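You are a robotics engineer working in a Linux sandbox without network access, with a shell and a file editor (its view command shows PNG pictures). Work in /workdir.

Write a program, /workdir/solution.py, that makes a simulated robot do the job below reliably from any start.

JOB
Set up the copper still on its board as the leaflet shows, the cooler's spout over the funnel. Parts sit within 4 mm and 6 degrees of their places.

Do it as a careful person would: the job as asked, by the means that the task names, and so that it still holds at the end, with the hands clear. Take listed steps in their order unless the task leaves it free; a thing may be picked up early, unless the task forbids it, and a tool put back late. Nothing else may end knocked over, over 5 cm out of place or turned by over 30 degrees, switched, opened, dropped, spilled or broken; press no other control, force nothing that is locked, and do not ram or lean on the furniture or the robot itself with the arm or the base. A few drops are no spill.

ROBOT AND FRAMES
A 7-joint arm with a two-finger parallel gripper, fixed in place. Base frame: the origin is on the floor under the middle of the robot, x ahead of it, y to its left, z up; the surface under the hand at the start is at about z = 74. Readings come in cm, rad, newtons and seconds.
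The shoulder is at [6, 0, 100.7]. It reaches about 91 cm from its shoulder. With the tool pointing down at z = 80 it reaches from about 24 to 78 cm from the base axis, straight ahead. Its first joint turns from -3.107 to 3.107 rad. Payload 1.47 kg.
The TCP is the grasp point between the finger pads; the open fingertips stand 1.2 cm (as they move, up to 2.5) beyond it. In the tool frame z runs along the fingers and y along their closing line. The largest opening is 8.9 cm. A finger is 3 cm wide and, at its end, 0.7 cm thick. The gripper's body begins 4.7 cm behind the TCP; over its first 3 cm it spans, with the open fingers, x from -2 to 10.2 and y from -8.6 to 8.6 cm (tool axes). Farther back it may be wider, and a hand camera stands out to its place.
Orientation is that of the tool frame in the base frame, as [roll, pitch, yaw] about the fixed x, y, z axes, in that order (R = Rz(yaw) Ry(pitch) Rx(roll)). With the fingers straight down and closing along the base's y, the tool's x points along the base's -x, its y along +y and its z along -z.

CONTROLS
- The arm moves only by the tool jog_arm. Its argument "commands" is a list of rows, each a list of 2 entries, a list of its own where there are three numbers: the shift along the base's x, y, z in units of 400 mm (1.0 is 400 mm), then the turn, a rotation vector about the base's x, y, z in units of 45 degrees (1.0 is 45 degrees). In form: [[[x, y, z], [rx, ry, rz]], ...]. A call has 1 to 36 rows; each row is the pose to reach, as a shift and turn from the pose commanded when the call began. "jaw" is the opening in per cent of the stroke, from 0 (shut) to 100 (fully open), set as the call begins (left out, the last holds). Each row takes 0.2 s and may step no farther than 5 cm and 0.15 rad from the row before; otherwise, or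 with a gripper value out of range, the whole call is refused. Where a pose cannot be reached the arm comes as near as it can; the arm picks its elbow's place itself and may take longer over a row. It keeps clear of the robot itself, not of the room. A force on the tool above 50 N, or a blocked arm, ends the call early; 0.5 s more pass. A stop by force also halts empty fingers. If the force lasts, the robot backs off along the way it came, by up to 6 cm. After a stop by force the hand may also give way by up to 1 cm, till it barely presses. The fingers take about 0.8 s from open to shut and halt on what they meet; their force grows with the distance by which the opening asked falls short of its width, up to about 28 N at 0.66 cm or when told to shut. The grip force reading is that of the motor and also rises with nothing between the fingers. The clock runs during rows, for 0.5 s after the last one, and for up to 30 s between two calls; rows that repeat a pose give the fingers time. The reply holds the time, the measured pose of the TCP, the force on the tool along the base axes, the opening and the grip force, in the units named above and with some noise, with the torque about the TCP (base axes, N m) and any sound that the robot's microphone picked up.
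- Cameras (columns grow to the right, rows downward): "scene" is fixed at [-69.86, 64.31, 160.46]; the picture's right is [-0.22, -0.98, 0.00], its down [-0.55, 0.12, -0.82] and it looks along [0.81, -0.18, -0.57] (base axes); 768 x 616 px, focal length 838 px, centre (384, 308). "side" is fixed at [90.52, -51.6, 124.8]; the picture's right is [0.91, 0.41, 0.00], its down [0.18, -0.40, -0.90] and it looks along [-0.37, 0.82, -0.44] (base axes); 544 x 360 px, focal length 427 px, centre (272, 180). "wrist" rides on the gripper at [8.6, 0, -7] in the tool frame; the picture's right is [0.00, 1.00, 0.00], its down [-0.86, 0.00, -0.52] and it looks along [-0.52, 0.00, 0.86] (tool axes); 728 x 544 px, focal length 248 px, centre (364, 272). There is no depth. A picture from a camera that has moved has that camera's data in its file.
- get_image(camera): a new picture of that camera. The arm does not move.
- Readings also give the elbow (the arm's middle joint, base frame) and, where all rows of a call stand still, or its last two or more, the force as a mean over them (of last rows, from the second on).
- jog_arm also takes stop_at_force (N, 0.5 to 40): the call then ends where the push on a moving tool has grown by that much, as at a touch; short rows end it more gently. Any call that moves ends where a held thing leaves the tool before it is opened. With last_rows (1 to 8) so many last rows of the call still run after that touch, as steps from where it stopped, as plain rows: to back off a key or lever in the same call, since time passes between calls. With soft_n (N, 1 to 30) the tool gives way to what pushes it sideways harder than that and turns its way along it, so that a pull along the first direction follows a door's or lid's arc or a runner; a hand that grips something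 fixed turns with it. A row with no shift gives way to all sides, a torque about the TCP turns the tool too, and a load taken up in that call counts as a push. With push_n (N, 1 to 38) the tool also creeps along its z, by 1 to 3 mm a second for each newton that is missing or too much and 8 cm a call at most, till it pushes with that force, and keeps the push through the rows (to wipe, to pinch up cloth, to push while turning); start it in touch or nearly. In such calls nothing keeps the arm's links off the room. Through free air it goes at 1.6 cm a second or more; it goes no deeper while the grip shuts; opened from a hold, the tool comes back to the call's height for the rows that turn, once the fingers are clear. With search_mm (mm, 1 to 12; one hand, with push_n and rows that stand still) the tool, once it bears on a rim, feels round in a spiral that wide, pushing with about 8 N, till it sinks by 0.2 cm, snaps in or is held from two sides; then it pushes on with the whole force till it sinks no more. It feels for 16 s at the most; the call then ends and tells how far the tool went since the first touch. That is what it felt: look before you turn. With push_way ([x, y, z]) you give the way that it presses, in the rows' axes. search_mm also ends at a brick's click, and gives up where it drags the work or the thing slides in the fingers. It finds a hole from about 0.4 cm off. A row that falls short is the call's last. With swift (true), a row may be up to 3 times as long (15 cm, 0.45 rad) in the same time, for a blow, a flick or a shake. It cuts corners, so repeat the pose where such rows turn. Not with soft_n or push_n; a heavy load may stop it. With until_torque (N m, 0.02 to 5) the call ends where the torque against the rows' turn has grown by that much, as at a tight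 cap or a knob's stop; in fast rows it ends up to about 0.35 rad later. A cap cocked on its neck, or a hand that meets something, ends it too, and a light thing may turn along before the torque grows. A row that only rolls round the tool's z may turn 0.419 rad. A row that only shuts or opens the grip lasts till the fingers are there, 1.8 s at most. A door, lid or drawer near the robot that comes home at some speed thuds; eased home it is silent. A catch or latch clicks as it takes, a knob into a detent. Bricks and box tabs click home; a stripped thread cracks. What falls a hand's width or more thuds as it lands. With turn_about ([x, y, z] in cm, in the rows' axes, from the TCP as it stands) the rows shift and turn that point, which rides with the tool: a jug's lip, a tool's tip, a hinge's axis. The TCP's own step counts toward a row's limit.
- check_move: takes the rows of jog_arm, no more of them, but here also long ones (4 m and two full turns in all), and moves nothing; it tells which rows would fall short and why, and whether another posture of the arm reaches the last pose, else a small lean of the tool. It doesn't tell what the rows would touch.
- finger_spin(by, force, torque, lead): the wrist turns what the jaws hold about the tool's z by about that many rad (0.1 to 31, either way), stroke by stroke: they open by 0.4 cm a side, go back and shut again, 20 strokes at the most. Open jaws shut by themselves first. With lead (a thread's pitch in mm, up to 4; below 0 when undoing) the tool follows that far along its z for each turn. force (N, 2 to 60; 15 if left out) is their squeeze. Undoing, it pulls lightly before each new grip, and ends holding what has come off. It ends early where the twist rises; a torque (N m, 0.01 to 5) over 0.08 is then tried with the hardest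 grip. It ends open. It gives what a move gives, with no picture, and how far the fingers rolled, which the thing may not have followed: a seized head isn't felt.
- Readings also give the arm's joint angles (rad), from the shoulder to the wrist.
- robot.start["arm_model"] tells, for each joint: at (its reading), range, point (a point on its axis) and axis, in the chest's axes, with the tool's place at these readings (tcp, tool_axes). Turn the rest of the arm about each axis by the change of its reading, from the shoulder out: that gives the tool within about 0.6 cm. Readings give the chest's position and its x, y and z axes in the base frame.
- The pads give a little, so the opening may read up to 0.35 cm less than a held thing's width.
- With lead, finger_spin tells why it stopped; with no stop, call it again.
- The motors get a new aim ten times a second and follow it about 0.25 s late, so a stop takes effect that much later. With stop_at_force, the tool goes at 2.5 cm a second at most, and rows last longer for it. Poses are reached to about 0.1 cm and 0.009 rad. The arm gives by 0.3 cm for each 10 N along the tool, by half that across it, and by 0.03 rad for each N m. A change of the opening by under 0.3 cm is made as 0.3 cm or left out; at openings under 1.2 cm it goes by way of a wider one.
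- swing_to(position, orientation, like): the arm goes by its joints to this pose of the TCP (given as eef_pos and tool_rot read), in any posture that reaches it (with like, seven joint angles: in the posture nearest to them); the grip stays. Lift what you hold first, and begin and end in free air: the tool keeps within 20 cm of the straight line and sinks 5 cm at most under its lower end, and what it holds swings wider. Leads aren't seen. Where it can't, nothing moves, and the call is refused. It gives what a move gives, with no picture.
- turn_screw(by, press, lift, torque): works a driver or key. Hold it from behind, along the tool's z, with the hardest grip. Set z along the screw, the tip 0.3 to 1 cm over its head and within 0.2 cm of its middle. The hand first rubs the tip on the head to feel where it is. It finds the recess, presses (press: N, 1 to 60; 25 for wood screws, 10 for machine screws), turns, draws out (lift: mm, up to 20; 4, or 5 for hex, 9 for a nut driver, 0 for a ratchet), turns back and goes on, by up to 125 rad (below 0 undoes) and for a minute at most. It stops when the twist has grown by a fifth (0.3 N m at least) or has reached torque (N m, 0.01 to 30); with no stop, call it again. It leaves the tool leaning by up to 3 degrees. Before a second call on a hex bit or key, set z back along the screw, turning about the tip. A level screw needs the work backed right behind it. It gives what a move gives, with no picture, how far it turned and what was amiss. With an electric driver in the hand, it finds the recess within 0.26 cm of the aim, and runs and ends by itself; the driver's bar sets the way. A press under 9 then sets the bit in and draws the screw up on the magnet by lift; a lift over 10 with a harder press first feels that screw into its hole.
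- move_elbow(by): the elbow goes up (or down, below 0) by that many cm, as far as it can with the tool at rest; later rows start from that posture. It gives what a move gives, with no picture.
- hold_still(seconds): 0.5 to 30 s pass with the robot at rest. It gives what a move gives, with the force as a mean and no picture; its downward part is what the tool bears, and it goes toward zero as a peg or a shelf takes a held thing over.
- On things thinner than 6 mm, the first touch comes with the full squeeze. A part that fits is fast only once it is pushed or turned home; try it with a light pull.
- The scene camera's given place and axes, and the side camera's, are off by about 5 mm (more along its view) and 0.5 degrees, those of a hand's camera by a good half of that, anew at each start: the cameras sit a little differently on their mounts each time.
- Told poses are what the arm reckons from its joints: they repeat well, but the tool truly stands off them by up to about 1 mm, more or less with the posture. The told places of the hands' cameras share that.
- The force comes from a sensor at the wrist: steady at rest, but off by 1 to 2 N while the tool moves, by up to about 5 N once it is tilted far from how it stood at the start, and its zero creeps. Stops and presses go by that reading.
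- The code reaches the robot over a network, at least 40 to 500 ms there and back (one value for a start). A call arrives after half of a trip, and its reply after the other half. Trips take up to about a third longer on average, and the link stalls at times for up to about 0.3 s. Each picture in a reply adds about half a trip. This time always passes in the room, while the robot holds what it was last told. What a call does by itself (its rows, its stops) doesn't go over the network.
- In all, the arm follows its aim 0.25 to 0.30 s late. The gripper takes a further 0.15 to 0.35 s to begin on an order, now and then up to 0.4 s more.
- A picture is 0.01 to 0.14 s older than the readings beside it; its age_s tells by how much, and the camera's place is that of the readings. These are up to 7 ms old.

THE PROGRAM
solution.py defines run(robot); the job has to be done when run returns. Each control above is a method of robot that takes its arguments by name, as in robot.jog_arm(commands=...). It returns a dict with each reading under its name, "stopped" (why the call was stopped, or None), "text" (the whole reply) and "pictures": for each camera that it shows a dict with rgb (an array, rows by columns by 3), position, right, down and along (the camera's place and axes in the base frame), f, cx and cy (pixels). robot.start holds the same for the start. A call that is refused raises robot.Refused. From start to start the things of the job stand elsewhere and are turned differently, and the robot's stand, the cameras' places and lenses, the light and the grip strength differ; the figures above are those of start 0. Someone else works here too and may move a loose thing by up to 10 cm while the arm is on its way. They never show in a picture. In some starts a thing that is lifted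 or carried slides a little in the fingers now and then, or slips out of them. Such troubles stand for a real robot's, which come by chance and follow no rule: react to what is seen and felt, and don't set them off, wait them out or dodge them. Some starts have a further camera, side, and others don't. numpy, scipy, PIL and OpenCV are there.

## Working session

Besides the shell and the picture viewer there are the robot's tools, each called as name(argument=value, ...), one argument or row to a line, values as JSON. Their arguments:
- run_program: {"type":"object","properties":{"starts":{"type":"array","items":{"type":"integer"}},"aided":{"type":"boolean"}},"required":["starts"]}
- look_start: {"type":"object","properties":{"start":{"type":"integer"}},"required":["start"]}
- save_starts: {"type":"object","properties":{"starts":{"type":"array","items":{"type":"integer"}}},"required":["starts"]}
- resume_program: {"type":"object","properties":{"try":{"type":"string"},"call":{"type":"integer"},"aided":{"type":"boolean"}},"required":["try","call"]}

Start 0 reads:
t: 0.0
eef_pos: [44.84, 9.16, 99.09]
tool_rot: [-3.14, 0.0, -3.14]
force: [0.0, 0.0, 0.0]
wrist_torque: [0.0, 0.0, 0.0]
opening: 8.88
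grasp_force: 0.1
joint angles: [1.59, -0.691, -1.093, 2.192, -0.618, 1.36, -2.384]
elbow: [10.97, -16.7, 124.82]
chest position: [0.0, -0.01, 100.7]
chest axes: [[1.0, -0.0002, 0.0], [0.0002, 1.0, 0.0], [0.0, 0.0, 1.0]]
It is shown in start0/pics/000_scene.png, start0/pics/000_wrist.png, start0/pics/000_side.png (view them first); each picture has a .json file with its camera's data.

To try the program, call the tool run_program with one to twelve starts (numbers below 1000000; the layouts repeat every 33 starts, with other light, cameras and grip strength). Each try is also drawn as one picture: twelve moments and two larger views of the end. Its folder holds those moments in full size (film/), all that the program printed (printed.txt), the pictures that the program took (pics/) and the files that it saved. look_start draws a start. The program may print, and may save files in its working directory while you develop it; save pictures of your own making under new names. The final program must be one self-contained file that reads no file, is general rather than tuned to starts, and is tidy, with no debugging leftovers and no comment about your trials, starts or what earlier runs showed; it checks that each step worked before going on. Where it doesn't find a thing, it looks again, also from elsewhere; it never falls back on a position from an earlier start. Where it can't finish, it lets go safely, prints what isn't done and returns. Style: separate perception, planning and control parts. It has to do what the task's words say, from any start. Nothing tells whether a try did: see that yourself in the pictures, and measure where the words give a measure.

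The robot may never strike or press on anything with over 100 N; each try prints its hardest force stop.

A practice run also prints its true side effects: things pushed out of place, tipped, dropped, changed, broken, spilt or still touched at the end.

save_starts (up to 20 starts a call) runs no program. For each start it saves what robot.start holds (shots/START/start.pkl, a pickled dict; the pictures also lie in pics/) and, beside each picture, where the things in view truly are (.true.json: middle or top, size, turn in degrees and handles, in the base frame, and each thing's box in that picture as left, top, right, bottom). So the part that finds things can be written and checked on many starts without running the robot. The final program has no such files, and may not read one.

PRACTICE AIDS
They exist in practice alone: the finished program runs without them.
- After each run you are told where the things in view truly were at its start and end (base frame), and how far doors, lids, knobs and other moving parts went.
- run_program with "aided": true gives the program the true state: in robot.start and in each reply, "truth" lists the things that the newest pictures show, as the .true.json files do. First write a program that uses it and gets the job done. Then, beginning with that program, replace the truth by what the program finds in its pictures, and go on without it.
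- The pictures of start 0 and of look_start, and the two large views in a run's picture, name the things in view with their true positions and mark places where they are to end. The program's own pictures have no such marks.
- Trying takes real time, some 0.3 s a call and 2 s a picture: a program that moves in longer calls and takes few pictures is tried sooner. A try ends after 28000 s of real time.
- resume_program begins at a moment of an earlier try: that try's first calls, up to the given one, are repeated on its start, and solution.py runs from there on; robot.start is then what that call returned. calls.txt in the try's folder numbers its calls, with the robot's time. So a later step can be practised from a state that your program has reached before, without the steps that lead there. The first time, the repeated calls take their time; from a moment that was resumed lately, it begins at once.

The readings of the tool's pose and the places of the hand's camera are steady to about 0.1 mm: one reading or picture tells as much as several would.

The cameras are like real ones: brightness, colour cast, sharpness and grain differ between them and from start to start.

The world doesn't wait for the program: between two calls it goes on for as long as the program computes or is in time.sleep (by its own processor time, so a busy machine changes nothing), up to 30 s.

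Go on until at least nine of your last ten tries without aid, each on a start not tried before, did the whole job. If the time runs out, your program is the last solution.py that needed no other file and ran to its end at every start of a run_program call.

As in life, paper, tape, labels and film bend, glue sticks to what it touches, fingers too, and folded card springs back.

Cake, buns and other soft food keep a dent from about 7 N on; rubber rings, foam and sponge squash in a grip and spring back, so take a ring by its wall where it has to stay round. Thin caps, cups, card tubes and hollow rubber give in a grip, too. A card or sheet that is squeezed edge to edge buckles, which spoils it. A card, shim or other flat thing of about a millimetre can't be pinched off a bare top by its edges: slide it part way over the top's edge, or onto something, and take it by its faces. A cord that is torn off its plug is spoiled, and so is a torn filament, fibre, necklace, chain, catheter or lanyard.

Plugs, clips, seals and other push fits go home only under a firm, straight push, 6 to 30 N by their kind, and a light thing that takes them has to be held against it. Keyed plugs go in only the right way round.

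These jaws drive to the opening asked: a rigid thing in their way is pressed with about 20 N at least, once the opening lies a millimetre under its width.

```bash
cd /workdir; ls -laR . | head -50; cat start0/pics/*.json; nproc; free -g; python3 -c "import numpy, scipy, cv2, PIL; print(numpy.__version__, scipy.__version__, cv2.__version__, PIL.__version__)"; python3 --version
```

```text
.:
total 16
drwxr-xr-x  4 agent agent 4096 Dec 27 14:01 .
drwxr-xr-x 22 root  root  4096 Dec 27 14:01 ..
drwxr-xr-x  2 agent agent 4096 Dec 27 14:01 pics
drwxr-xr-x  3 agent agent 4096 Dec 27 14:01 start0

./pics:
total 8
drwxr-xr-x 2 agent agent 4096 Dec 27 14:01 .
drwxr-xr-x 4 agent agent 4096 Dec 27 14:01 ..

./start0:
total 12
drwxr-xr-x 3 agent agent 4096 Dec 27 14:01 .
drwxr-xr-x 4 agent agent 4096 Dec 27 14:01 ..
drwxr-xr-x 2 agent agent 4096 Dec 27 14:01 pics

./start0/pics:
total 1740
drwxr-xr-x 2 agent agent   4096 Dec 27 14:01 .
drwxr-xr-x 3 agent agent   4096 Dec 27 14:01 ..
-rw-r--r-- 1 agent agent    198 Jan  1  1970 000_scene.json
-rw-r--r-- 1 agent agent 773225 Jan  1  1970 000_scene.png
-rw-r--r-- 1 agent agent    193 Jan  1  1970 000_side.json
-rw-r--r-- 1 agent agent 320659 Jan  1  1970 000_side.png
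-rw-r--r-- 1 agent agent    193 Jan  1  1970 000_wrist.json
-rw-r--r-- 1 agent agent 661942 Jan  1  1970 000_wrist.png
{"position": [-69.86, 64.31, 160.46], "right": [-0.2162, -0.9763, 0.0], "down": [-0.5521, 0.1223, -0.8247], "along": [0.8052, -0.1783, -0.5655], "f": 837.6, "cx": 384.0, "cy": 308.0, "age_s": 0.023}{"position": [90.52, -51.6, 124.8], "right": [0.9126, 0.409, 0.0], "down": [0.1781, -0.3973, -0.9002], "along": [-0.3682, 0.8215, -0.4354], "f": 427.3, "cx": 272.0, "cy": 180.0, "age_s": 0.034}{"position": [36.25, 9.06, 106.01], "right": [-0.0022, 1.0, -0.0014], "down": [0.8567, 0.0026, 0.5159], "along": [0.5159, -0.0001, -0.8567], "f": 247.9, "cx": 364.0, "cy": 272.0, "age_s": 0.02}2
               total        used        free      shared  buff/cache   available
Mem:               3           0           3           0           0           3
Swap:              0           0           0
2.3.5 1.16.1 4.12.0 12.3.0
Python 3.13.15
```

View /workdir/start0/pics/000_scene.png

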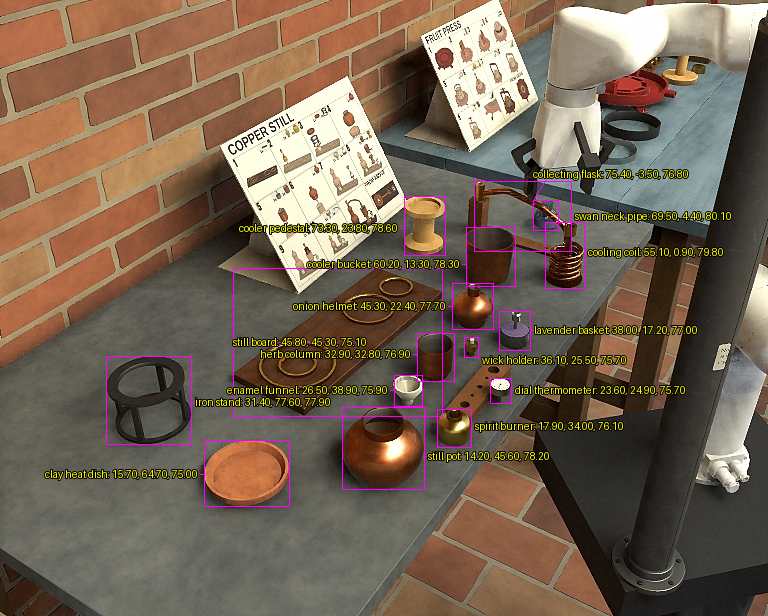

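View /workdir/start0/pics/000_wrist.png

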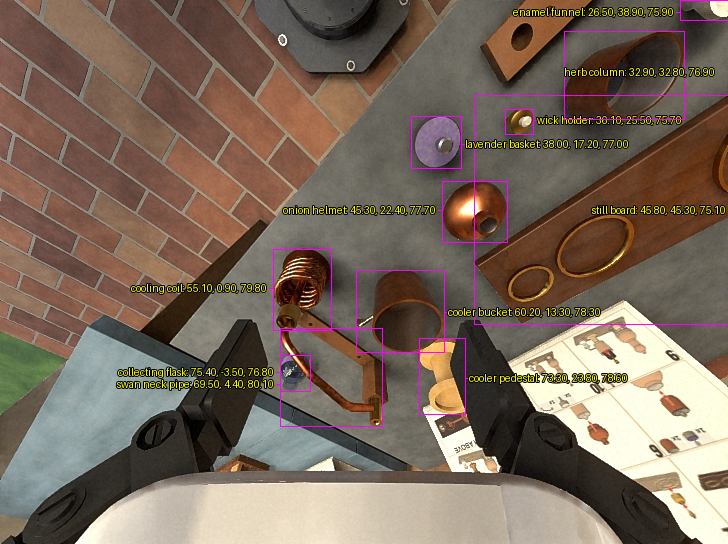

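View /workdir/start0/pics/000_side.png

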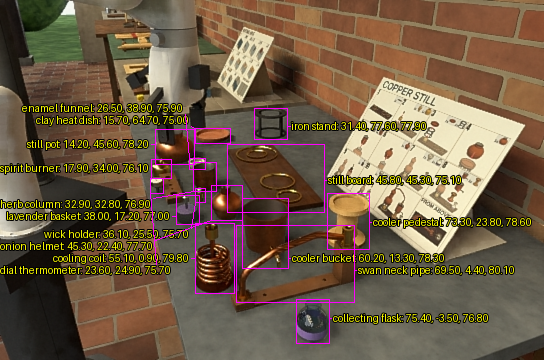

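save_starts(
  starts=[0,1,2,3,4,5,6,7,8,9,10,11,12,13,14,15,16,17,18,19],
)

```text
shots/0: start.pkl, pics/000_scene.true.json, pics/000_wrist.true.json, pics/000_side.true.json
shots/1: start.pkl, pics/000_scene.true.json, pics/000_wrist.true.json, pics/000_side.true.json
shots/2: start.pkl, pics/000_scene.true.json, pics/000_wrist.true.json, pics/000_side.true.json
shots/3: start.pkl, pics/000_scene.true.json, pics/000_wrist.true.json, pics/000_side.true.json
shots/4: start.pkl, pics/000_scene.true.json, pics/000_wrist.true.json, pics/000_side.true.json
shots/5: start.pkl, pics/000_scene.true.json, pics/000_wrist.true.json, pics/000_side.true.json
shots/6: start.pkl, pics/000_scene.true.json, pics/000_wrist.true.json, pics/000_side.true.json
shots/7: start.pkl, pics/000_scene.true.json, pics/000_wrist.true.json, pics/000_side.true.json
shots/8: start.pkl, pics/000_scene.true.json, pics/000_wrist.true.json, pics/000_side.true.json
shots/9: start.pkl, pics/000_scene.true.json, pics/000_wrist.true.json, pics/000_side.true.json
shots/10: start.pkl, pics/000_scene.true.json, pics/000_wrist.true.json, pics/000_side.true.json
shots/11: start.pkl, pics/000_scene.true.json, pics/000_wrist.true.json, pics/000_side.true.json
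shots/12: start.pkl, pics/000_scene.true.json, pics/000_wrist.true.json, pics/000_side.true.json
shots/13: start.pkl, pics/000_scene.true.json, pics/000_wrist.true.json, pics/000_side.true.json
shots/14: start.pkl, pics/000_scene.true.json, pics/000_wrist.true.json, pics/000_side.true.json
shots/15: start.pkl, pics/000_scene.true.json, pics/000_wrist.true.json, pics/000_side.true.json
shots/16: start.pkl, pics/000_scene.true.json, pics/000_wrist.true.json, pics/000_side.true.json
shots/17: start.pkl, pics/000_scene.true.json, pics/000_wrist.true.json, pics/000_side.true.json
shots/18: start.pkl, pics/000_scene.true.json, pics/000_wrist.true.json, pics/000_side.true.json
shots/19: start.pkl, pics/000_scene.true.json, pics/000_wrist.true.json, pics/000_side.true.json
```

```bash
cd /workdir; ls -R shots | head -40; cat shots/0/pics/*scene.true.json
```

```text
shots:
0
1
10
11
12
13
14
15
16
17
18
19
2
3
4
5
6
7
8
9

shots/0:
pics
start.pkl

shots/0/pics:
000_scene.json
000_scene.png
000_scene.true.json
000_side.json
000_side.png
000_side.true.json
000_wrist.json
000_wrist.png
000_wrist.true.json

shots/1:
pics
start.pkl
{"time_s": 0.0, "things": [{"name": "still board", "centre": [45.8, 45.3, 75.1], "size": [40.0, 15.0, 2.2], "yaw": -48.0, "tilt": 0, "foot_top_z": [74.0, 76.2], "box": [233, 268, 442, 416]}, {"name": "spirit burner", "centre": [17.9, 34.0, 76.1], "size": [5.0, 5.0, 4.2], "yaw": 156.0, "tilt": 0, "foot_top_z": [74.0, 78.2], "box": [437, 409, 471, 447]}, {"name": "wick holder", "centre": [36.1, 25.5, 75.7], "size": [2.2, 2.2, 3.5], "yaw": 39.0, "tilt": 0, "foot_top_z": [74.0, 77.5], "box": [464, 337, 478, 357]}, {"name": "iron stand", "centre": [31.4, 77.6, 77.9], "size": [11.2, 11.2, 7.8], "yaw": -65.0, "tilt": 0, "foot_top_z": [74.0, 81.8], "box": [106,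 356, 191, 444]}, {"name": "clay heat dish", "centre": [15.7, 64.7, 75.0], "size": [11.6, 11.6, 2.0], "yaw": -21.0, "tilt": 0, "foot_top_z": [74.0, 76.0], "box": [204, 440, 289, 506]}, {"name": "still pot", "centre": [14.2, 45.6, 78.2], "size": [11.6, 11.6, 8.4], "yaw": -45.0, "tilt": 0, "foot_top_z": [74.0, 82.4], "box": [342, 407, 424, 489]}, {"name": "herb column", "centre": [32.9, 32.8, 76.9], "size": [5.8, 5.8, 5.8], "yaw": -49.0, "tilt": 0, "foot_top_z": [74.0, 79.8], "box": [417, 333, 454, 381]}, {"name": "lavender basket", "centre": [38.0, 17.2, 77.0], "size": [4.9, 4.9, 6.0], "yaw": -133.0, "tilt": 0, "foot_top_z": [74.0, 80.0], "box": [499, 311, 530, 350]}, {"name": "onion helmet", "centre": [45.3, 22.4, 77.7], "size": [7.2, 7.2, 7.4], "yaw": -47.0, "tilt": 0, "foot_top_z": [74.0, 81.4], "box": [452, 283, 493, 329]}, {"name": "collecting flask", "centre": [75.4, -3.5, 76.8], "size": [5.0, 5.0, 5.6], "yaw": -42.0, "tilt": 0, "foot_top_z": [74.0, 79.6], "box": [533, 200, 558, 230]}, {"name": "enamel funnel", "centre": [26.5, 38.9, 75.9], "size": [4.4, 4.4, 3.8], "yaw": -89.0, "tilt": 0, "foot_top_z": [74.0, 77.8], "box": [394, 375, 422, 406]}, {"name": "cooler pedestal", "centre": [73.3, 23.8, 78.6], "size": [8.0, 8.0, 9.2], "yaw": -35.0, "tilt": 0, "foot_top_z": [74.0, 83.2], "box": [404, 196, 445, 255]}, {"name": "cooler bucket", "centre": [60.2, 13.3, 78.3], "size": [13.8, 9.2, 8.6], "yaw": -48.0, "tilt": 0, "foot_top_z": [74.0, 82.6], "box": [466, 227, 515, 286]}, {"name": "cooling coil", "centre": [55.1, 0.9, 79.8], "size": [7.1, 7.1, 11.6], "yaw": -20.0, "tilt": 0, "foot_top_z": [74.0, 85.6], "box": [545, 222, 584, 288]}, {"name": "swan neck pipe", "centre": [69.5, 4.4, 80.1], "size": [21.8, 2.3, 11.3], "yaw": -135.0, "tilt": 0, "foot_top_z": [74.4, 85.7],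 "box": [474, 181, 571, 251]}, {"name": "dial thermometer", "centre": [23.6, 24.9, 75.7], "size": [3.2, 3.2, 3.5], "yaw": 18.0, "tilt": 0, "foot_top_z": [74.0, 77.5], "box": [490, 378, 511, 403]}]}
```

save_starts(
  starts=[20,21,22,23,24,25,26,27,28,29,30,31,32],
)

```text
shots/20: start.pkl, pics/000_scene.true.json, pics/000_wrist.true.json, pics/000_side.true.json
shots/21: start.pkl, pics/000_scene.true.json, pics/000_wrist.true.json, pics/000_side.true.json
shots/22: start.pkl, pics/000_scene.true.json, pics/000_wrist.true.json, pics/000_side.true.json
shots/23: start.pkl, pics/000_scene.true.json, pics/000_wrist.true.json, pics/000_side.true.json
shots/24: start.pkl, pics/000_scene.true.json, pics/000_wrist.true.json, pics/000_side.true.json
shots/25: start.pkl, pics/000_scene.true.json, pics/000_wrist.true.json, pics/000_side.true.json
shots/26: start.pkl, pics/000_scene.true.json, pics/000_wrist.true.json, pics/000_side.true.json
shots/27: start.pkl, pics/000_scene.true.json, pics/000_wrist.true.json, pics/000_side.true.json
shots/28: start.pkl, pics/000_scene.true.json, pics/000_wrist.true.json, pics/000_side.true.json
shots/29: start.pkl, pics/000_scene.true.json, pics/000_wrist.true.json, pics/000_side.true.json
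shots/30: start.pkl, pics/000_scene.true.json, pics/000_wrist.true.json, pics/000_side.true.json
shots/31: start.pkl, pics/000_scene.true.json, pics/000_wrist.true.json, pics/000_side.true.json
shots/32: start.pkl, pics/000_scene.true.json, pics/000_wrist.true.json, pics/000_side.true.json
```

```bash
cd /workdir; python3 -c "
import pickle
d=pickle.load(open('shots/0/start.pkl','rb'))
for k,v in d.items():
    if k=='pictures':
        for c,p in v.items(): print(c,{a:(b.shape if a=='rgb' else b) for a,b in p.items()})
    else: print(k,repr(v))
"
python3 -c "
from PIL import Image
im=Image.open('shots/0/pics/000_scene.png').crop((200,60,420,300)).resize((1100,1200),Image.LANCZOS); im.save('/tmp/a.png')
"; which gcc g++ cc clang; pip list 2>/dev/null
```

```text
stopped None
text 't: 0.0\neef_pos: [44.84, 9.16, 99.09]\ntool_rot: [-3.14, 0.0, -3.14]\nforce: [0.0, 0.0, 0.0]\nwrist_torque: [0.0, 0.0, 0.0]\nopening: 8.88\ngrasp_force: 0.1\njoint angles: [1.59, -0.691, -1.093, 2.192, -0.618, 1.36, -2.384]\nelbow: [10.97, -16.7, 124.82]\nchest position: [0.0, -0.01, 100.7]\nchest axes: [[1.0, -0.0002, 0.0], [0.0002, 1.0, 0.0], [0.0, 0.0, 1.0]]'
t 0.0
eef_pos [44.84, 9.16, 99.09]
tool_rot [-3.14, 0.0, -3.14]
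force [0.0, 0.0, 0.0]
wrist_torque [0.0, 0.0, 0.0]
opening 8.88
grasp_force 0.1
joint angles [1.59, -0.691, -1.093, 2.192, -0.618, 1.36, -2.384]
elbow [10.97, -16.7, 124.82]
chest position [0.0, -0.01, 100.7]
chest axes [[1.0, -0.0002, 0.0], [0.0002, 1.0, 0.0], [0.0, 0.0, 1.0]]
scene {'position': array([-69.86,  64.31, 160.46]), 'right': array([-0.2162, -0.9763,  0.    ]), 'down': array([-0.5521,  0.1223, -0.8247]), 'along': array([ 0.8052, -0.1783, -0.5655]), 'f': 837.6, 'cx': 384.0, 'cy': 308.0, 'age_s': 0.023, 'rgb': (616, 768, 3)}
wrist {'position': array([ 36.25,   9.06, 106.01]), 'right': array([-0.0022,  1.    , -0.0014]), 'down': array([0.8567, 0.0026, 0.5159]), 'along': array([ 5.159e-01, -1.000e-04, -8.567e-01]), 'f': 247.9, 'cx': 364.0, 'cy': 272.0, 'age_s': 0.02, 'rgb': (544, 728, 3)}
side {'position': array([ 90.52, -51.6 , 124.8 ]), 'right': array([0.9126, 0.409 , 0.    ]), 'down': array([ 0.1781, -0.3973, -0.9002]), 'along': array([-0.3682,  0.8215, -0.4354]), 'f': 427.3, 'cx': 272.0, 'cy': 180.0, 'age_s': 0.034, 'rgb': (360, 544, 3)}
arm_model {'at': [1.58999, -0.69045, -1.0931, 2.19213, -0.61785, 1.35979, -2.38447], 'range': [[-3.05433, 3.05433], [-2.02458, 2.05949], [-3.05433, 3.05433], [-0.05236, 3.15905], [-3.05433, 3.05433], [-1.65806, 3.10669], [-3.05433, 3.05433]], 'point': [[6.0, 0.0, 0.0], [6.0, 0.0, 0.0], [6.36, -18.66, 22.59], [10.99, -16.71, 24.12], [39.33, 4.0, 23.09], [39.33, 4.0, 23.09], [44.84, 9.21, 13.37]], 'axis': [[0.0, 0.0, 1.0], [-0.9998, -0.0193, 0.0], [0.0123, -0.6368, 0.7709], [-0.4728, 0.6756, 0.5657], [0.7092, 0.6727, -0.2108], [-0.6883, 0.7254, -0.0008], [-0.0005, -0.0015, -1.0]], 'slides': [False, False, False, False, False, False, False], 'tcp': [44.83, 9.19, -1.61], 'tool_axes': [[-1.0, -0.002, 0.0005], [-0.002, 1.0, -0.0015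], [-0.0005, -0.0015, -1.0]]}which: no gcc in (/usr/local/sbin:/usr/local/bin:/usr/sbin:/usr/bin:/sbin:/bin)
which: no g++ in (/usr/local/sbin:/usr/local/bin:/usr/sbin:/usr/bin:/sbin:/bin)
which: no cc in (/usr/local/sbin:/usr/local/bin:/usr/sbin:/usr/bin:/sbin:/bin)
which: no clang in (/usr/local/sbin:/usr/local/bin:/usr/sbin:/usr/bin:/sbin:/bin)
```

View /tmp/a.png

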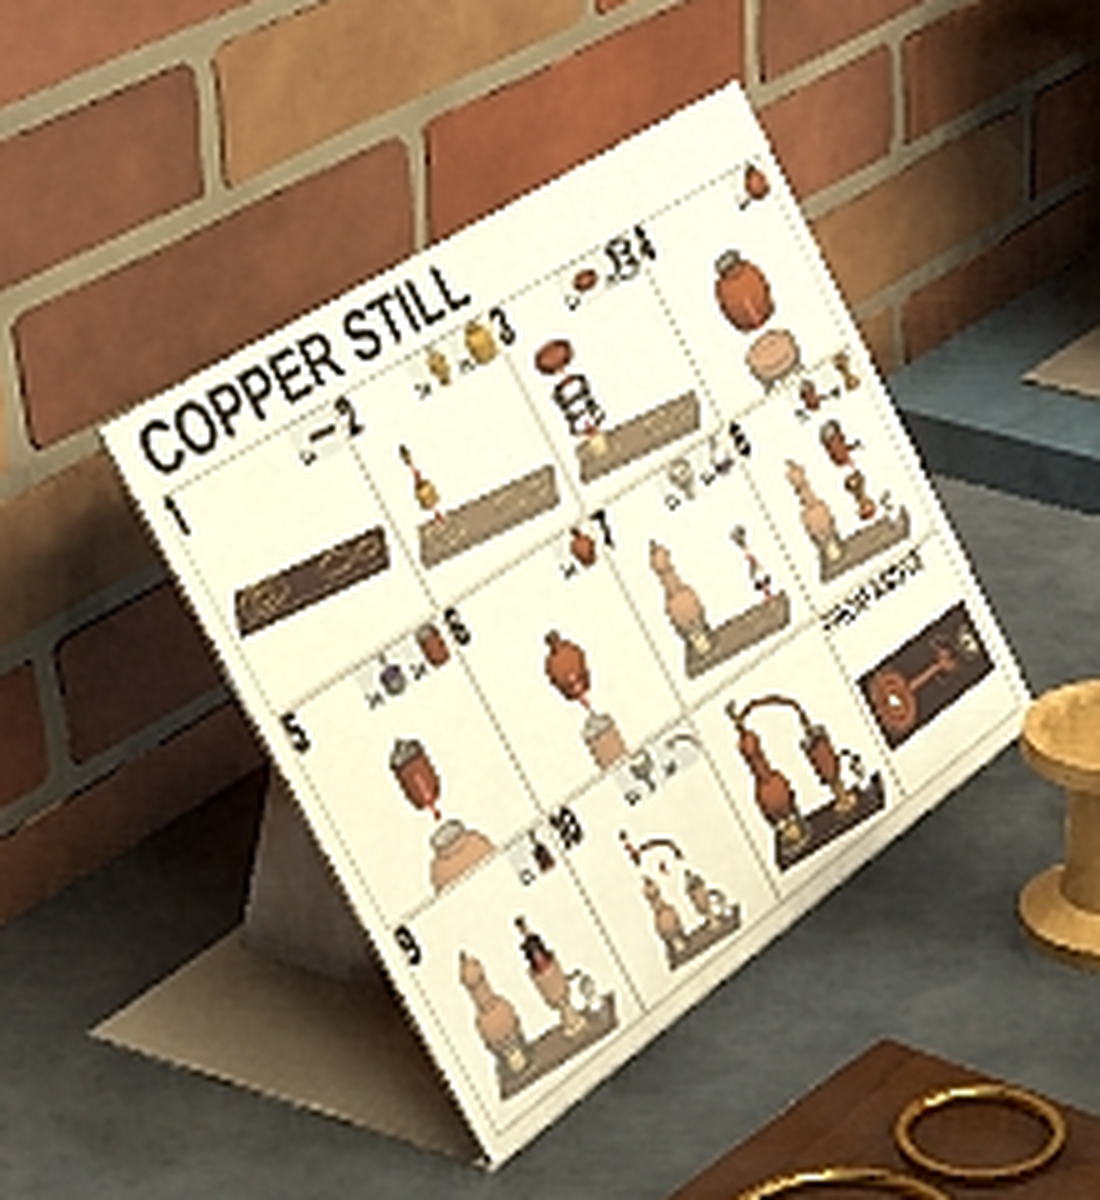

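```bash
cd /workdir; cat > /tmp/m.py <<'E'
import json,pickle,numpy as np
from PIL import Image, ImageDraw
for blk in range(3):
    W=Image.new('RGB',(512*4,410*3))
    for i in range(12):
        s=blk*12+i
        if s>32: break
        im=Image.open(f'shots/{s}/pics/000_scene.png').resize((512,410),Image.LANCZOS)
        ImageDraw.Draw(im).text((5,5),str(s),fill=(255,255,0))
        W.paste(im,(512*(i%4),410*(i//4)))
    W.save(f'/tmp/m{blk}.png')
for s in range(33):
    d=pickle.load(open(f'shots/{s}/start.pkl','rb'))
    T={}
    for c in d['pictures']:
        for t in json.load(open(f'shots/{s}/pics/000_{c}.true.json'))['things']: T[t['name']]=t
    print(s,d['eef_pos'],d['tool_rot'],list(d['pictures']),len(T),T['still board']['centre'],T['still board']['yaw'],T['still board']['foot_top_z'],d['chest position'],d['pictures']['scene']['position'],d['pictures']['scene']['f'],d['pictures']['wrist']['f'])
E
python3 /tmp/m.py
```

```text
0 [44.84, 9.16, 99.09] [-3.14, 0.0, -3.14] ['scene', 'wrist', 'side'] 16 [45.8, 45.3, 75.1] -48.0 [74.0, 76.2] [0.0, -0.01, 100.7] [-69.86  64.31 160.46] 837.6 247.9
1 [23.55, -42.28, 101.76] [-3.14, 0.0, -3.14] ['scene', 'wrist', 'side'] 16 [60.0, -20.5, 75.1] -97.0 [74.0, 76.2] [0.01, 0.02, 100.69] [ 10.73  50.21 153.49] 676.4 247.9
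2 [36.22, 36.4, 98.0] [3.142, 0.0, -3.141] ['scene', 'wrist', 'side'] 16 [65.8, 24.7, 75.1] -43.0 [74.0, 76.2] [0.01, -0.01, 100.72] [ 92.15 -26.96 172.03] 571.0 247.9
3 [45.52, -8.52, 99.57] [3.14, 0.0, -3.142] ['scene', 'wrist', 'side'] 16 [67.6, 27.6, 75.1] -42.0 [74.0, 76.2] [0.0, -0.03, 100.71] [ 84.54 -32.76 171.56] 581.2 247.9
4 [27.26, 36.78, 107.38] [-3.141, -0.002, 3.136] ['scene', 'wrist', 'side'] 16 [67.4, 38.1, 75.1] 134.0 [74.0, 76.2] [0.02, 0.01, 100.69] [ 50.86 -52.01 144.22] 734.7 247.9
5 [17.13, -35.43, 98.21] [3.141, 0.0, -3.142] ['scene', 'wrist', 'side'] 16 [56.5, -14.0, 75.1] -90.0 [74.0, 76.2] [-0.0, 0.0, 100.71] [ 12.38  62.33 146.74] 688.5 247.9
6 [17.06, -34.55, 100.4] [3.141, 0.0, 3.142] ['scene', 'wrist', 'side'] 16 [57.1, -19.3, 75.1] -89.0 [74.0, 76.2] [0.02, -0.01, 100.72] [ 23.6   46.36 168.89] 583.6 247.9
7 [44.74, 12.0, 101.42] [3.14, 0.0, 3.14] ['scene', 'wrist', 'side'] 16 [59.1, -24.4, 75.1] -90.0 [74.0, 76.2] [0.01, -0.0, 100.7] [-21.78 -67.77 142.48] 723.0 247.9
8 [45.57, 0.32, 106.53] [-3.141, 0.0, -3.141] ['scene', 'wrist', 'side'] 16 [61.5, 6.0, 75.1] -90.0 [74.0, 76.2] [0.0, -0.0, 100.69] [  2.47  75.21 161.86] 782.5 247.9
9 [46.06, 4.41, 100.74] [-3.14, 0.002, -3.14] ['scene', 'wrist', 'side'] 16 [64.6, 33.2, 75.1] -51.0 [74.0, 76.2] [0.0, 0.0, 100.7] [ -5.7   60.54 165.6 ] 565.1 247.9
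10 [40.63, 22.22, 104.53] [-3.142, 0.0, -3.141] ['scene', 'wrist', 'side'] 16 [59.4, 26.8, 75.1] -44.0 [74.0, 76.2] [0.0, 0.0, 100.69] [101.56 -40.25 146.99] 624.0 247.9
11 [35.73, 1.48, 108.8] [-3.141, 0.0, 3.14] ['scene', 'wrist', 'side'] 16 [65.0, 24.1, 75.1] -40.0 [74.0, 76.2] [-0.02, 0.01, 100.7] [105.89 -41.67 148.59] 622.0 247.9
12 [31.2, 24.17, 98.55] [-3.14, -0.002, 3.142] ['scene', 'wrist', 'side'] 16 [64.0, 37.1, 75.1] -45.0 [74.0, 76.2] [-0.02, 0.02, 100.69] [ 86.25 -39.02 154.51] 626.0 247.9
13 [45.58, -8.16, 102.76] [3.142, 0.0, -3.141] ['scene', 'wrist', 'side'] 16 [56.1, -24.7, 75.1] -93.0 [74.0, 76.2] [-0.0, 0.01, 100.69] [ -17.29 -118.5   169.67] 846.2 247.9
14 [45.51, -8.9, 100.96] [-3.138, 0.002, -3.14] ['scene', 'wrist', 'side'] 16 [60.4, 30.1, 75.1] -42.0 [74.0, 76.2] [-0.01, -0.0, 100.69] [-14.19  71.59 139.96] 655.1 247.9
15 [46.7, -25.9, 100.67] [-3.141, 0.002, 3.14] ['scene', 'wrist', 'side'] 16 [59.0, -17.9, 75.1] -94.0 [74.0, 76.2] [-0.02, -0.02, 100.71] [ 29.9   63.28 156.14] 619.7 247.9
16 [9.87, 46.32, 107.22] [3.142, 0.0, 3.141] ['scene', 'wrist', 'side'] 16 [55.3, 38.3, 75.1] -53.0 [74.0, 76.2] [0.01, 0.01, 100.69] [ 65.63 -44.27 204.47] 803.8 247.9
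17 [39.33, -30.31, 105.19] [-3.14, 0.0, -3.138] ['scene', 'wrist', 'side'] 16 [53.2, -20.9, 75.1] -93.0 [74.0, 76.2] [-0.0, -0.01, 100.69] [ 21.48  52.04 167.69] 583.8 247.9
18 [46.51, -26.23, 102.85] [-3.142, 0.0, -3.141] ['scene', 'wrist', 'side'] 16 [55.1, -32.1, 75.1] -94.0 [74.0, 76.2] [-0.0, 0.0, 100.69] [ 20.44  61.18 140.59] 705.5 247.9
19 [38.38, 0.2, 108.84] [3.142, 0.002, 3.138] ['scene', 'wrist', 'side'] 16 [55.9, 30.3, 75.1] -52.0 [74.0, 76.2] [0.01, -0.0, 100.69] [ 75.05 -53.93 153.98] 669.4 247.9
20 [22.5, 42.36, 105.83] [3.141, 0.0, 3.142] ['scene', 'wrist', 'side'] 16 [59.2, 34.1, 75.1] -46.0 [74.0, 76.2] [-0.01, -0.02, 100.72] [ 105.91 -111.94  195.4 ] 846.2 247.9
21 [45.59, 7.95, 100.64] [3.142, 0.0, 3.141] ['scene', 'wrist', 'side'] 16 [56.4, -13.2, 75.1] -85.0 [74.0, 76.2] [0.01, 0.0, 100.7] [ -25.27 -121.47  164.45] 846.2 247.9
22 [39.51, 24.01, 104.38] [-3.133, 0.002, -3.138] ['scene', 'wrist', 'side'] 16 [60.5, 33.6, 75.1] -45.0 [74.0, 76.2] [-0.0, 0.02, 100.69] [111.07 -59.6  170.42] 846.2 247.9
23 [43.02, -17.01, 100.96] [-3.141, 0.0, 3.141] ['scene', 'wrist', 'side'] 16 [61.9, -8.9, 75.1] -12.0 [74.0, 76.2] [0.01, -0.01, 100.7] [ 17.48  66.01 139.85] 696.2 247.9
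24 [48.07, -4.48, 104.94] [-3.14, 0.0, 3.138] ['scene', 'wrist', 'side'] 16 [57.3, -14.2, 75.1] -92.0 [74.0, 76.2] [-0.01, 0.01, 100.7] [ 12.69 -66.37 172.18] 555.3 247.9
25 [24.27, 42.51, 103.14] [-3.142, 0.0, -3.14] ['scene', 'wrist', 'side'] 16 [23.2, 56.3, 75.1] 1.0 [74.0, 76.2] [-0.0, 0.0, 100.68] [ 96.1  16.6 153.7] 642.1 247.9
26 [46.13, -26.91, 101.94] [3.142, 0.0, -3.142] ['scene', 'wrist', 'side'] 16 [58.4, -28.0, 75.1] -93.0 [74.0, 76.2] [0.01, 0.03, 100.7] [-20.39 -74.66 157.25] 691.4 247.9
27 [46.8, -2.31, 100.58] [-3.141, 0.0, -3.142] ['scene', 'wrist', 'side'] 16 [53.4, 33.6, 75.1] -45.0 [74.0, 76.2] [-0.01, -0.02, 100.71] [-35.99  54.61 152.6 ] 658.6 247.9
28 [42.22, 4.87, 107.96] [-3.142, 0.0, -3.141] ['scene', 'wrist', 'side'] 16 [52.4, -19.3, 75.1] -90.0 [74.0, 76.2] [0.0, -0.01, 100.7] [ -2.04 -81.24 164.47] 572.6 247.9
29 [41.76, 12.25, 105.33] [3.14, 0.002, -3.141] ['scene', 'wrist', 'side'] 16 [60.4, -25.2, 75.1] -84.0 [74.0, 76.2] [0.01, -0.01, 100.7] [  19.88 -131.35  168.96] 846.2 247.9
30 [50.95, 0.36, 107.52] [-3.141, 0.0, -3.142] ['scene', 'wrist', 'side'] 16 [61.9, 29.9, 75.1] 140.0 [74.0, 76.2] [-0.0, 0.02, 100.7] [-59.01  70.2  217.61] 846.2 247.9
31 [42.6, 8.75, 102.45] [-3.14, 0.0, 3.142] ['scene', 'wrist', 'side'] 16 [61.8, 28.1, 75.1] -53.0 [74.0, 76.2] [0.0, -0.01, 100.71] [ 57.98 -70.24 146.31] 748.8 247.9
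32 [25.03, -34.7, 106.17] [-3.141, 0.0, -3.141] ['scene', 'wrist', 'side'] 16 [63.3, -34.8, 75.1] 88.0 [74.0, 76.2] [0.0, 0.0, 100.7] [ 13.52  38.94 166.51] 628.3 247.9
```

View /tmp/m0.png

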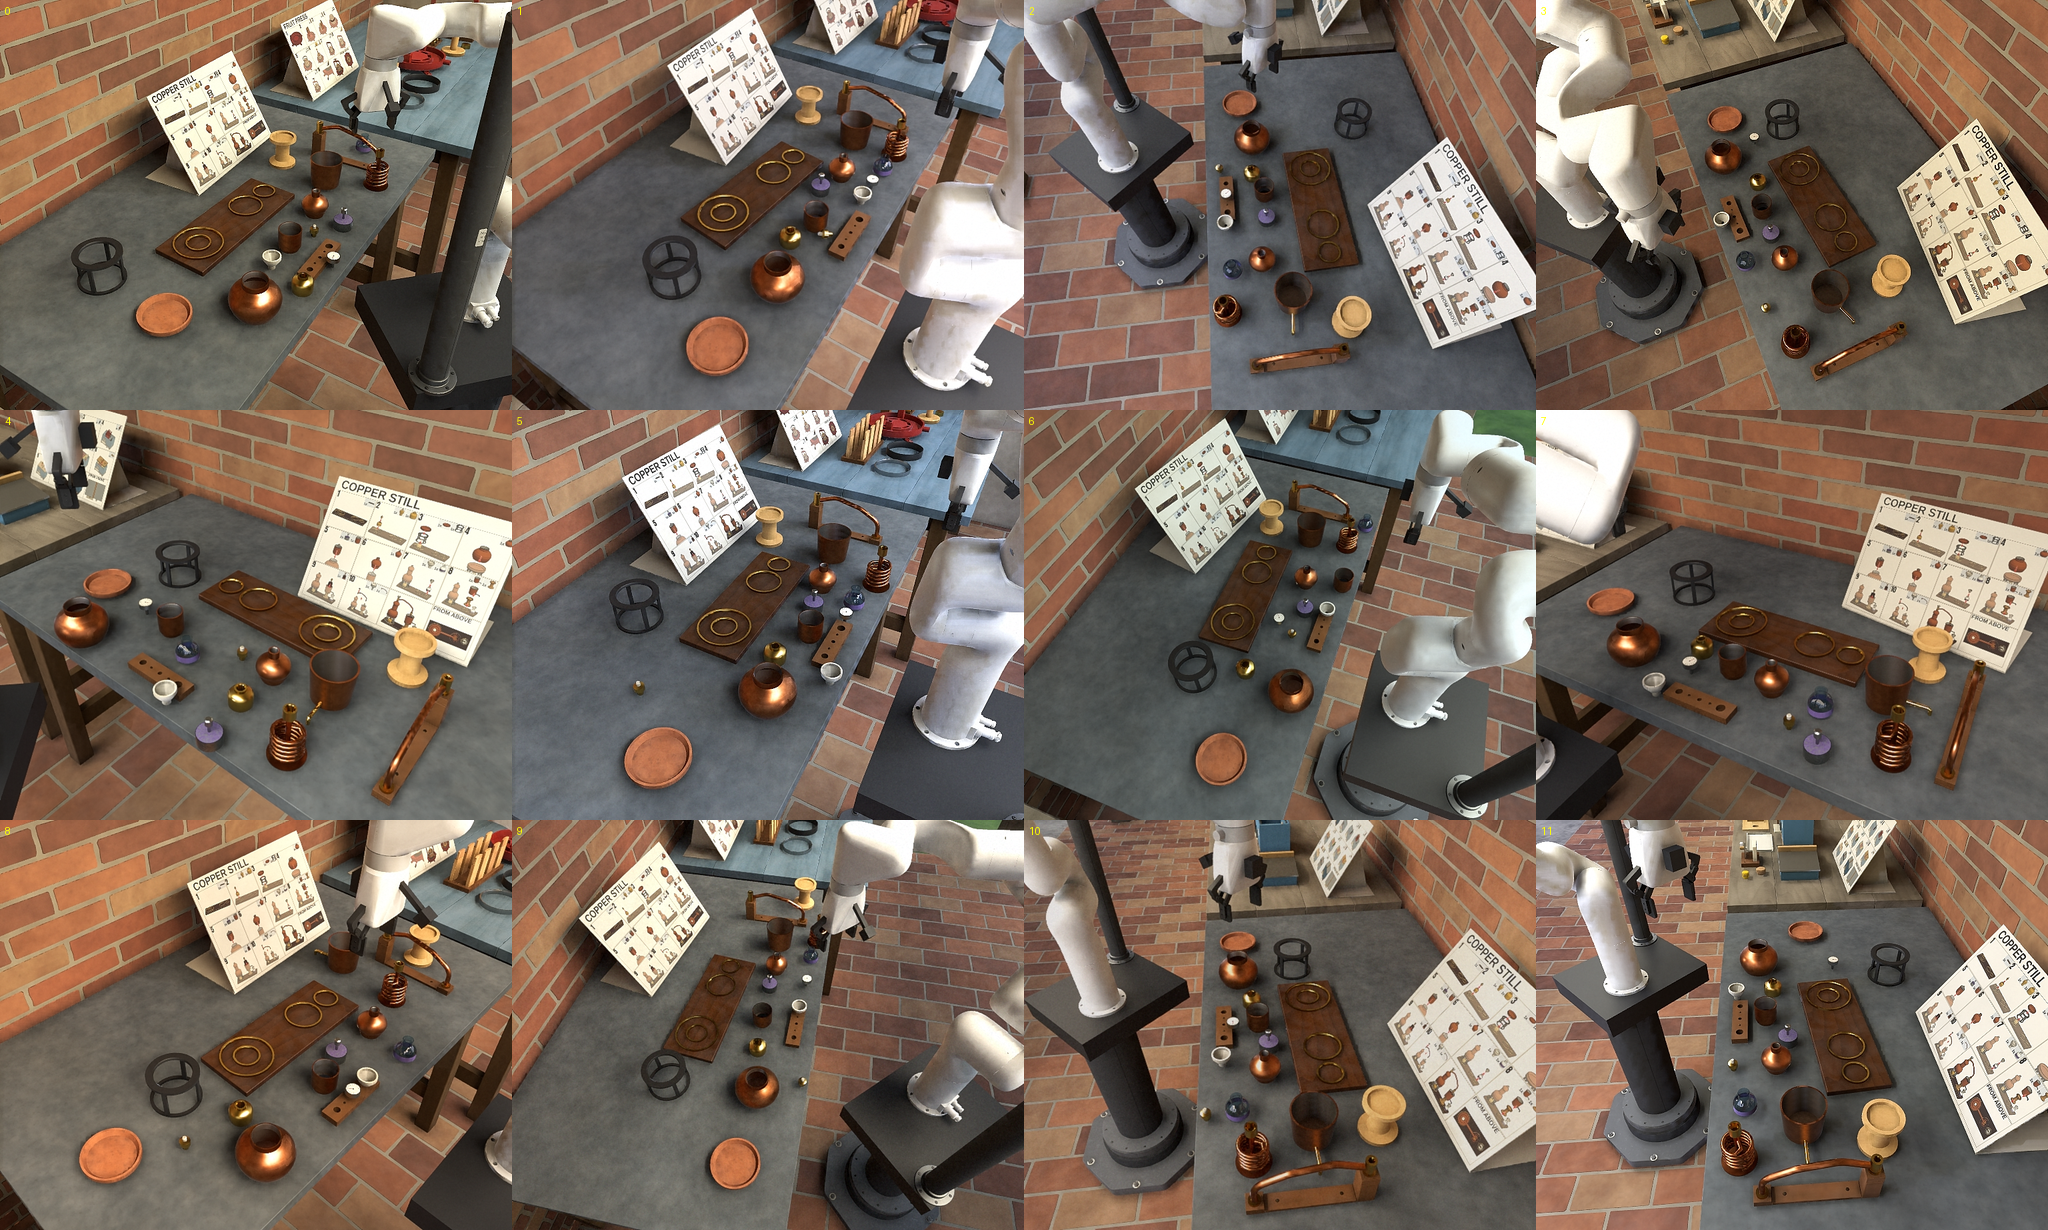

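```bash
cd /workdir; cat > /tmp/m.py <<'E'
import json,pickle,numpy as np
from collections import defaultdict
A=defaultdict(list)
for s in range(33):
    d=pickle.load(open(f'shots/{s}/start.pkl','rb'))
    T={}
    for c in d['pictures']:
        for t in json.load(open(f'shots/{s}/pics/000_{c}.true.json'))['things']: T[t['name']]=t
    for n,t in T.items():
        A[n].append(t)
        if t['tilt']!=0 or abs(t['foot_top_z'][0]-74)>0.05 and n!='swan neck pipe': print(s,t)
for n,L in A.items():
    r=[np.hypot(t['centre'][0]-0,t['centre'][1]) for t in L]
    az=[np.degrees(np.arctan2(t['centre'][1],t['centre'][0])) for t in L]
    print(n,set(tuple(t['size']) for t in L),set(tuple(t['foot_top_z']) for t in L),'r %.0f %.0f az %.0f %.0f'%(min(r),max(r),min(az),max(az)), set(k for t in L for k in t))
E
python3 /tmp/m.py
```

```text
1 {'name': 'wick holder', 'centre': [37.7, -15.8, 75.1], 'size': [2.2, 2.2, 3.5], 'yaw': -50.0, 'tilt': 71, 'foot_top_z': [73.3, 77.0], 'box': [228, 178, 237, 188]}
2 {'name': 'dial thermometer', 'centre': [43.6, 9.7, 76.1], 'size': [3.2, 3.2, 3.5], 'yaw': -45.0, 'tilt': 0, 'foot_top_z': [74.4, 77.9], 'box': [181, 215, 194, 226]}
6 {'name': 'enamel funnel', 'centre': [32.7, -19.0, 76.3], 'size': [4.4, 4.4, 3.8], 'yaw': -90.0, 'tilt': 0, 'foot_top_z': [74.4, 78.2], 'box': [205, 224, 229, 244]}
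8 {'name': 'enamel funnel', 'centre': [37.7, 6.0, 76.3], 'size': [4.4, 4.4, 3.8], 'yaw': -90.0, 'tilt': 0, 'foot_top_z': [74.4, 78.2], 'box': [194, 203, 210, 216]}
8 {'name': 'dial thermometer', 'centre': [37.7, 11.0, 76.1], 'size': [3.2, 3.2, 3.5], 'yaw': -90.0, 'tilt': 0, 'foot_top_z': [74.4, 77.9], 'box': [189, 198, 200, 207]}
9 {'name': 'enamel funnel', 'centre': [47.2, 13.2, 76.3], 'size': [4.4, 4.4, 3.8], 'yaw': -45.0, 'tilt': 0, 'foot_top_z': [74.4, 78.2], 'box': [212, 192, 228, 205]}
12 {'name': 'wick holder', 'centre': [44.5, 30.5, 75.1], 'size': [2.2, 2.2, 3.5], 'yaw': 135.0, 'tilt': 90, 'foot_top_z': [73.7, 76.4], 'box': [208, 224, 218, 232]}
14 {'name': 'dial thermometer', 'centre': [40.1, 13.2, 76.1], 'size': [3.2, 3.2, 3.5], 'yaw': -45.0, 'tilt': 0, 'foot_top_z': [74.4, 77.9], 'box': [151, 210, 168, 225]}
15 {'name': 'enamel funnel', 'centre': [32.7, -19.0, 76.3], 'size': [4.4, 4.4, 3.8], 'yaw': -90.0, 'tilt': 0, 'foot_top_z': [74.4, 78.2], 'box': [191, 204, 210, 220]}
17 {'name': 'enamel funnel', 'centre': [25.9, -2.9, 75.4], 'size': [4.4, 4.4, 3.8], 'yaw': -176.0, 'tilt': 66, 'foot_top_z': [72.0, 78.8], 'box': [92, 219, 115, 239]}
18 {'name': 'dial thermometer', 'centre': [32.7, -29.0, 76.1], 'size': [3.2, 3.2, 3.5], 'yaw': -90.0, 'tilt': 0, 'foot_top_z': [74.4, 77.9], 'box': [214, 222, 226, 233]}
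24 {'name': 'enamel funnel', 'centre': [32.8, -19.7, 75.4], 'size': [4.4, 4.4, 3.8], 'yaw': -138.0, 'tilt': 66, 'foot_top_z': [72.0, 78.8], 'box': [352, 158, 369, 174]}
26 {'name': 'wick holder', 'centre': [29.8, -18.2, 75.8], 'size': [2.2, 2.2, 3.5], 'yaw': 27.0, 'tilt': 9, 'foot_top_z': [73.9, 77.8], 'box': [357, 190, 367, 204]}
27 {'name': 'enamel funnel', 'centre': [41.1, 13.4, 75.4], 'size': [4.4, 4.4, 3.8], 'yaw': 6.0, 'tilt': 66, 'foot_top_z': [72.0, 78.8], 'box': [215, 217, 233, 235]}
still board {(40.0, 15.0, 2.2)} {(74.0, 76.2)} r 56 77 az -30 68 {'name', 'foot_top_z', 'box', 'yaw', 'size', 'centre', 'tilt'}
spirit burner {(5.0, 5.0, 4.2)} {(74.0, 78.2)} r 36 74 az -23 98 {'name', 'foot_top_z', 'box', 'yaw', 'size', 'centre', 'tilt'}
wick holder {(2.2, 2.2, 3.5)} {(73.7, 76.4), (73.9, 77.8), (73.3, 77.0), (74.0, 77.5)} r 30 69 az -46 91 {'name', 'foot_top_z', 'box', 'yaw', 'size', 'centre', 'tilt'}
iron stand {(11.2, 11.2, 7.8)} {(74.0, 81.8)} r 58 85 az -1 91 {'name', 'foot_top_z', 'box', 'yaw', 'size', 'centre', 'tilt'}
clay heat dish {(11.6, 11.6, 2.0)} {(74.0, 76.0)} r 42 82 az 18 109 {'name', 'foot_top_z', 'box', 'yaw', 'size', 'centre', 'tilt'}
still pot {(11.6, 11.6, 8.4)} {(74.0, 82.4)} r 32 53 az -13 84 {'name', 'foot_top_z', 'box', 'yaw', 'size', 'centre', 'tilt'}
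herb column {(5.8, 5.8, 5.8)} {(74.0, 79.8)} r 30 61 az -46 64 {'name', 'foot_top_z', 'box', 'yaw', 'size', 'centre', 'tilt'}
lavender basket {(4.9, 4.9, 6.0)} {(74.0, 80.0)} r 34 71 az -62 76 {'name', 'foot_top_z', 'box', 'yaw', 'size', 'centre', 'tilt'}
onion helmet {(7.2, 7.2, 7.4)} {(74.0, 81.4)} r 42 67 az -51 39 {'name', 'foot_top_z', 'box', 'yaw', 'size', 'centre', 'tilt'}
collecting flask {(5.0, 5.0, 5.6)} {(74.0, 79.6)} r 38 84 az -64 46 {'name', 'foot_top_z', 'box', 'yaw', 'size', 'centre', 'tilt'}
enamel funnel {(4.4, 4.4, 3.8)} {(74.4, 78.2), (74.0, 77.8), (72.0, 78.8)} r 26 63 az -48 56 {'name', 'foot_top_z', 'box', 'yaw', 'size', 'centre', 'tilt'}
cooler pedestal {(8.0, 8.0, 9.2)} {(74.0, 83.2)} r 70 94 az -46 52 {'name', 'foot_top_z', 'box', 'yaw', 'size', 'centre', 'tilt'}
cooler bucket {(13.8, 9.2, 8.6)} {(74.0, 82.6)} r 59 82 az -58 42 {'name', 'foot_top_z', 'box', 'yaw', 'size', 'centre', 'tilt'}
cooling coil {(7.1, 7.1, 11.6)} {(74.0, 85.6)} r 47 94 az -67 33 {'name', 'foot_top_z', 'box', 'yaw', 'size', 'centre', 'tilt'}
swan neck pipe {(21.8, 2.3, 11.3)} {(74.4, 85.7)} r 63 91 az -58 36 {'name', 'foot_top_z', 'box', 'yaw', 'size', 'centre', 'tilt'}
dial thermometer {(3.2, 3.2, 3.5)} {(74.4, 77.9), (74.0, 77.5)} r 34 73 az -47 55 {'name', 'foot_top_z', 'box', 'yaw', 'size', 'centre', 'tilt'}
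```

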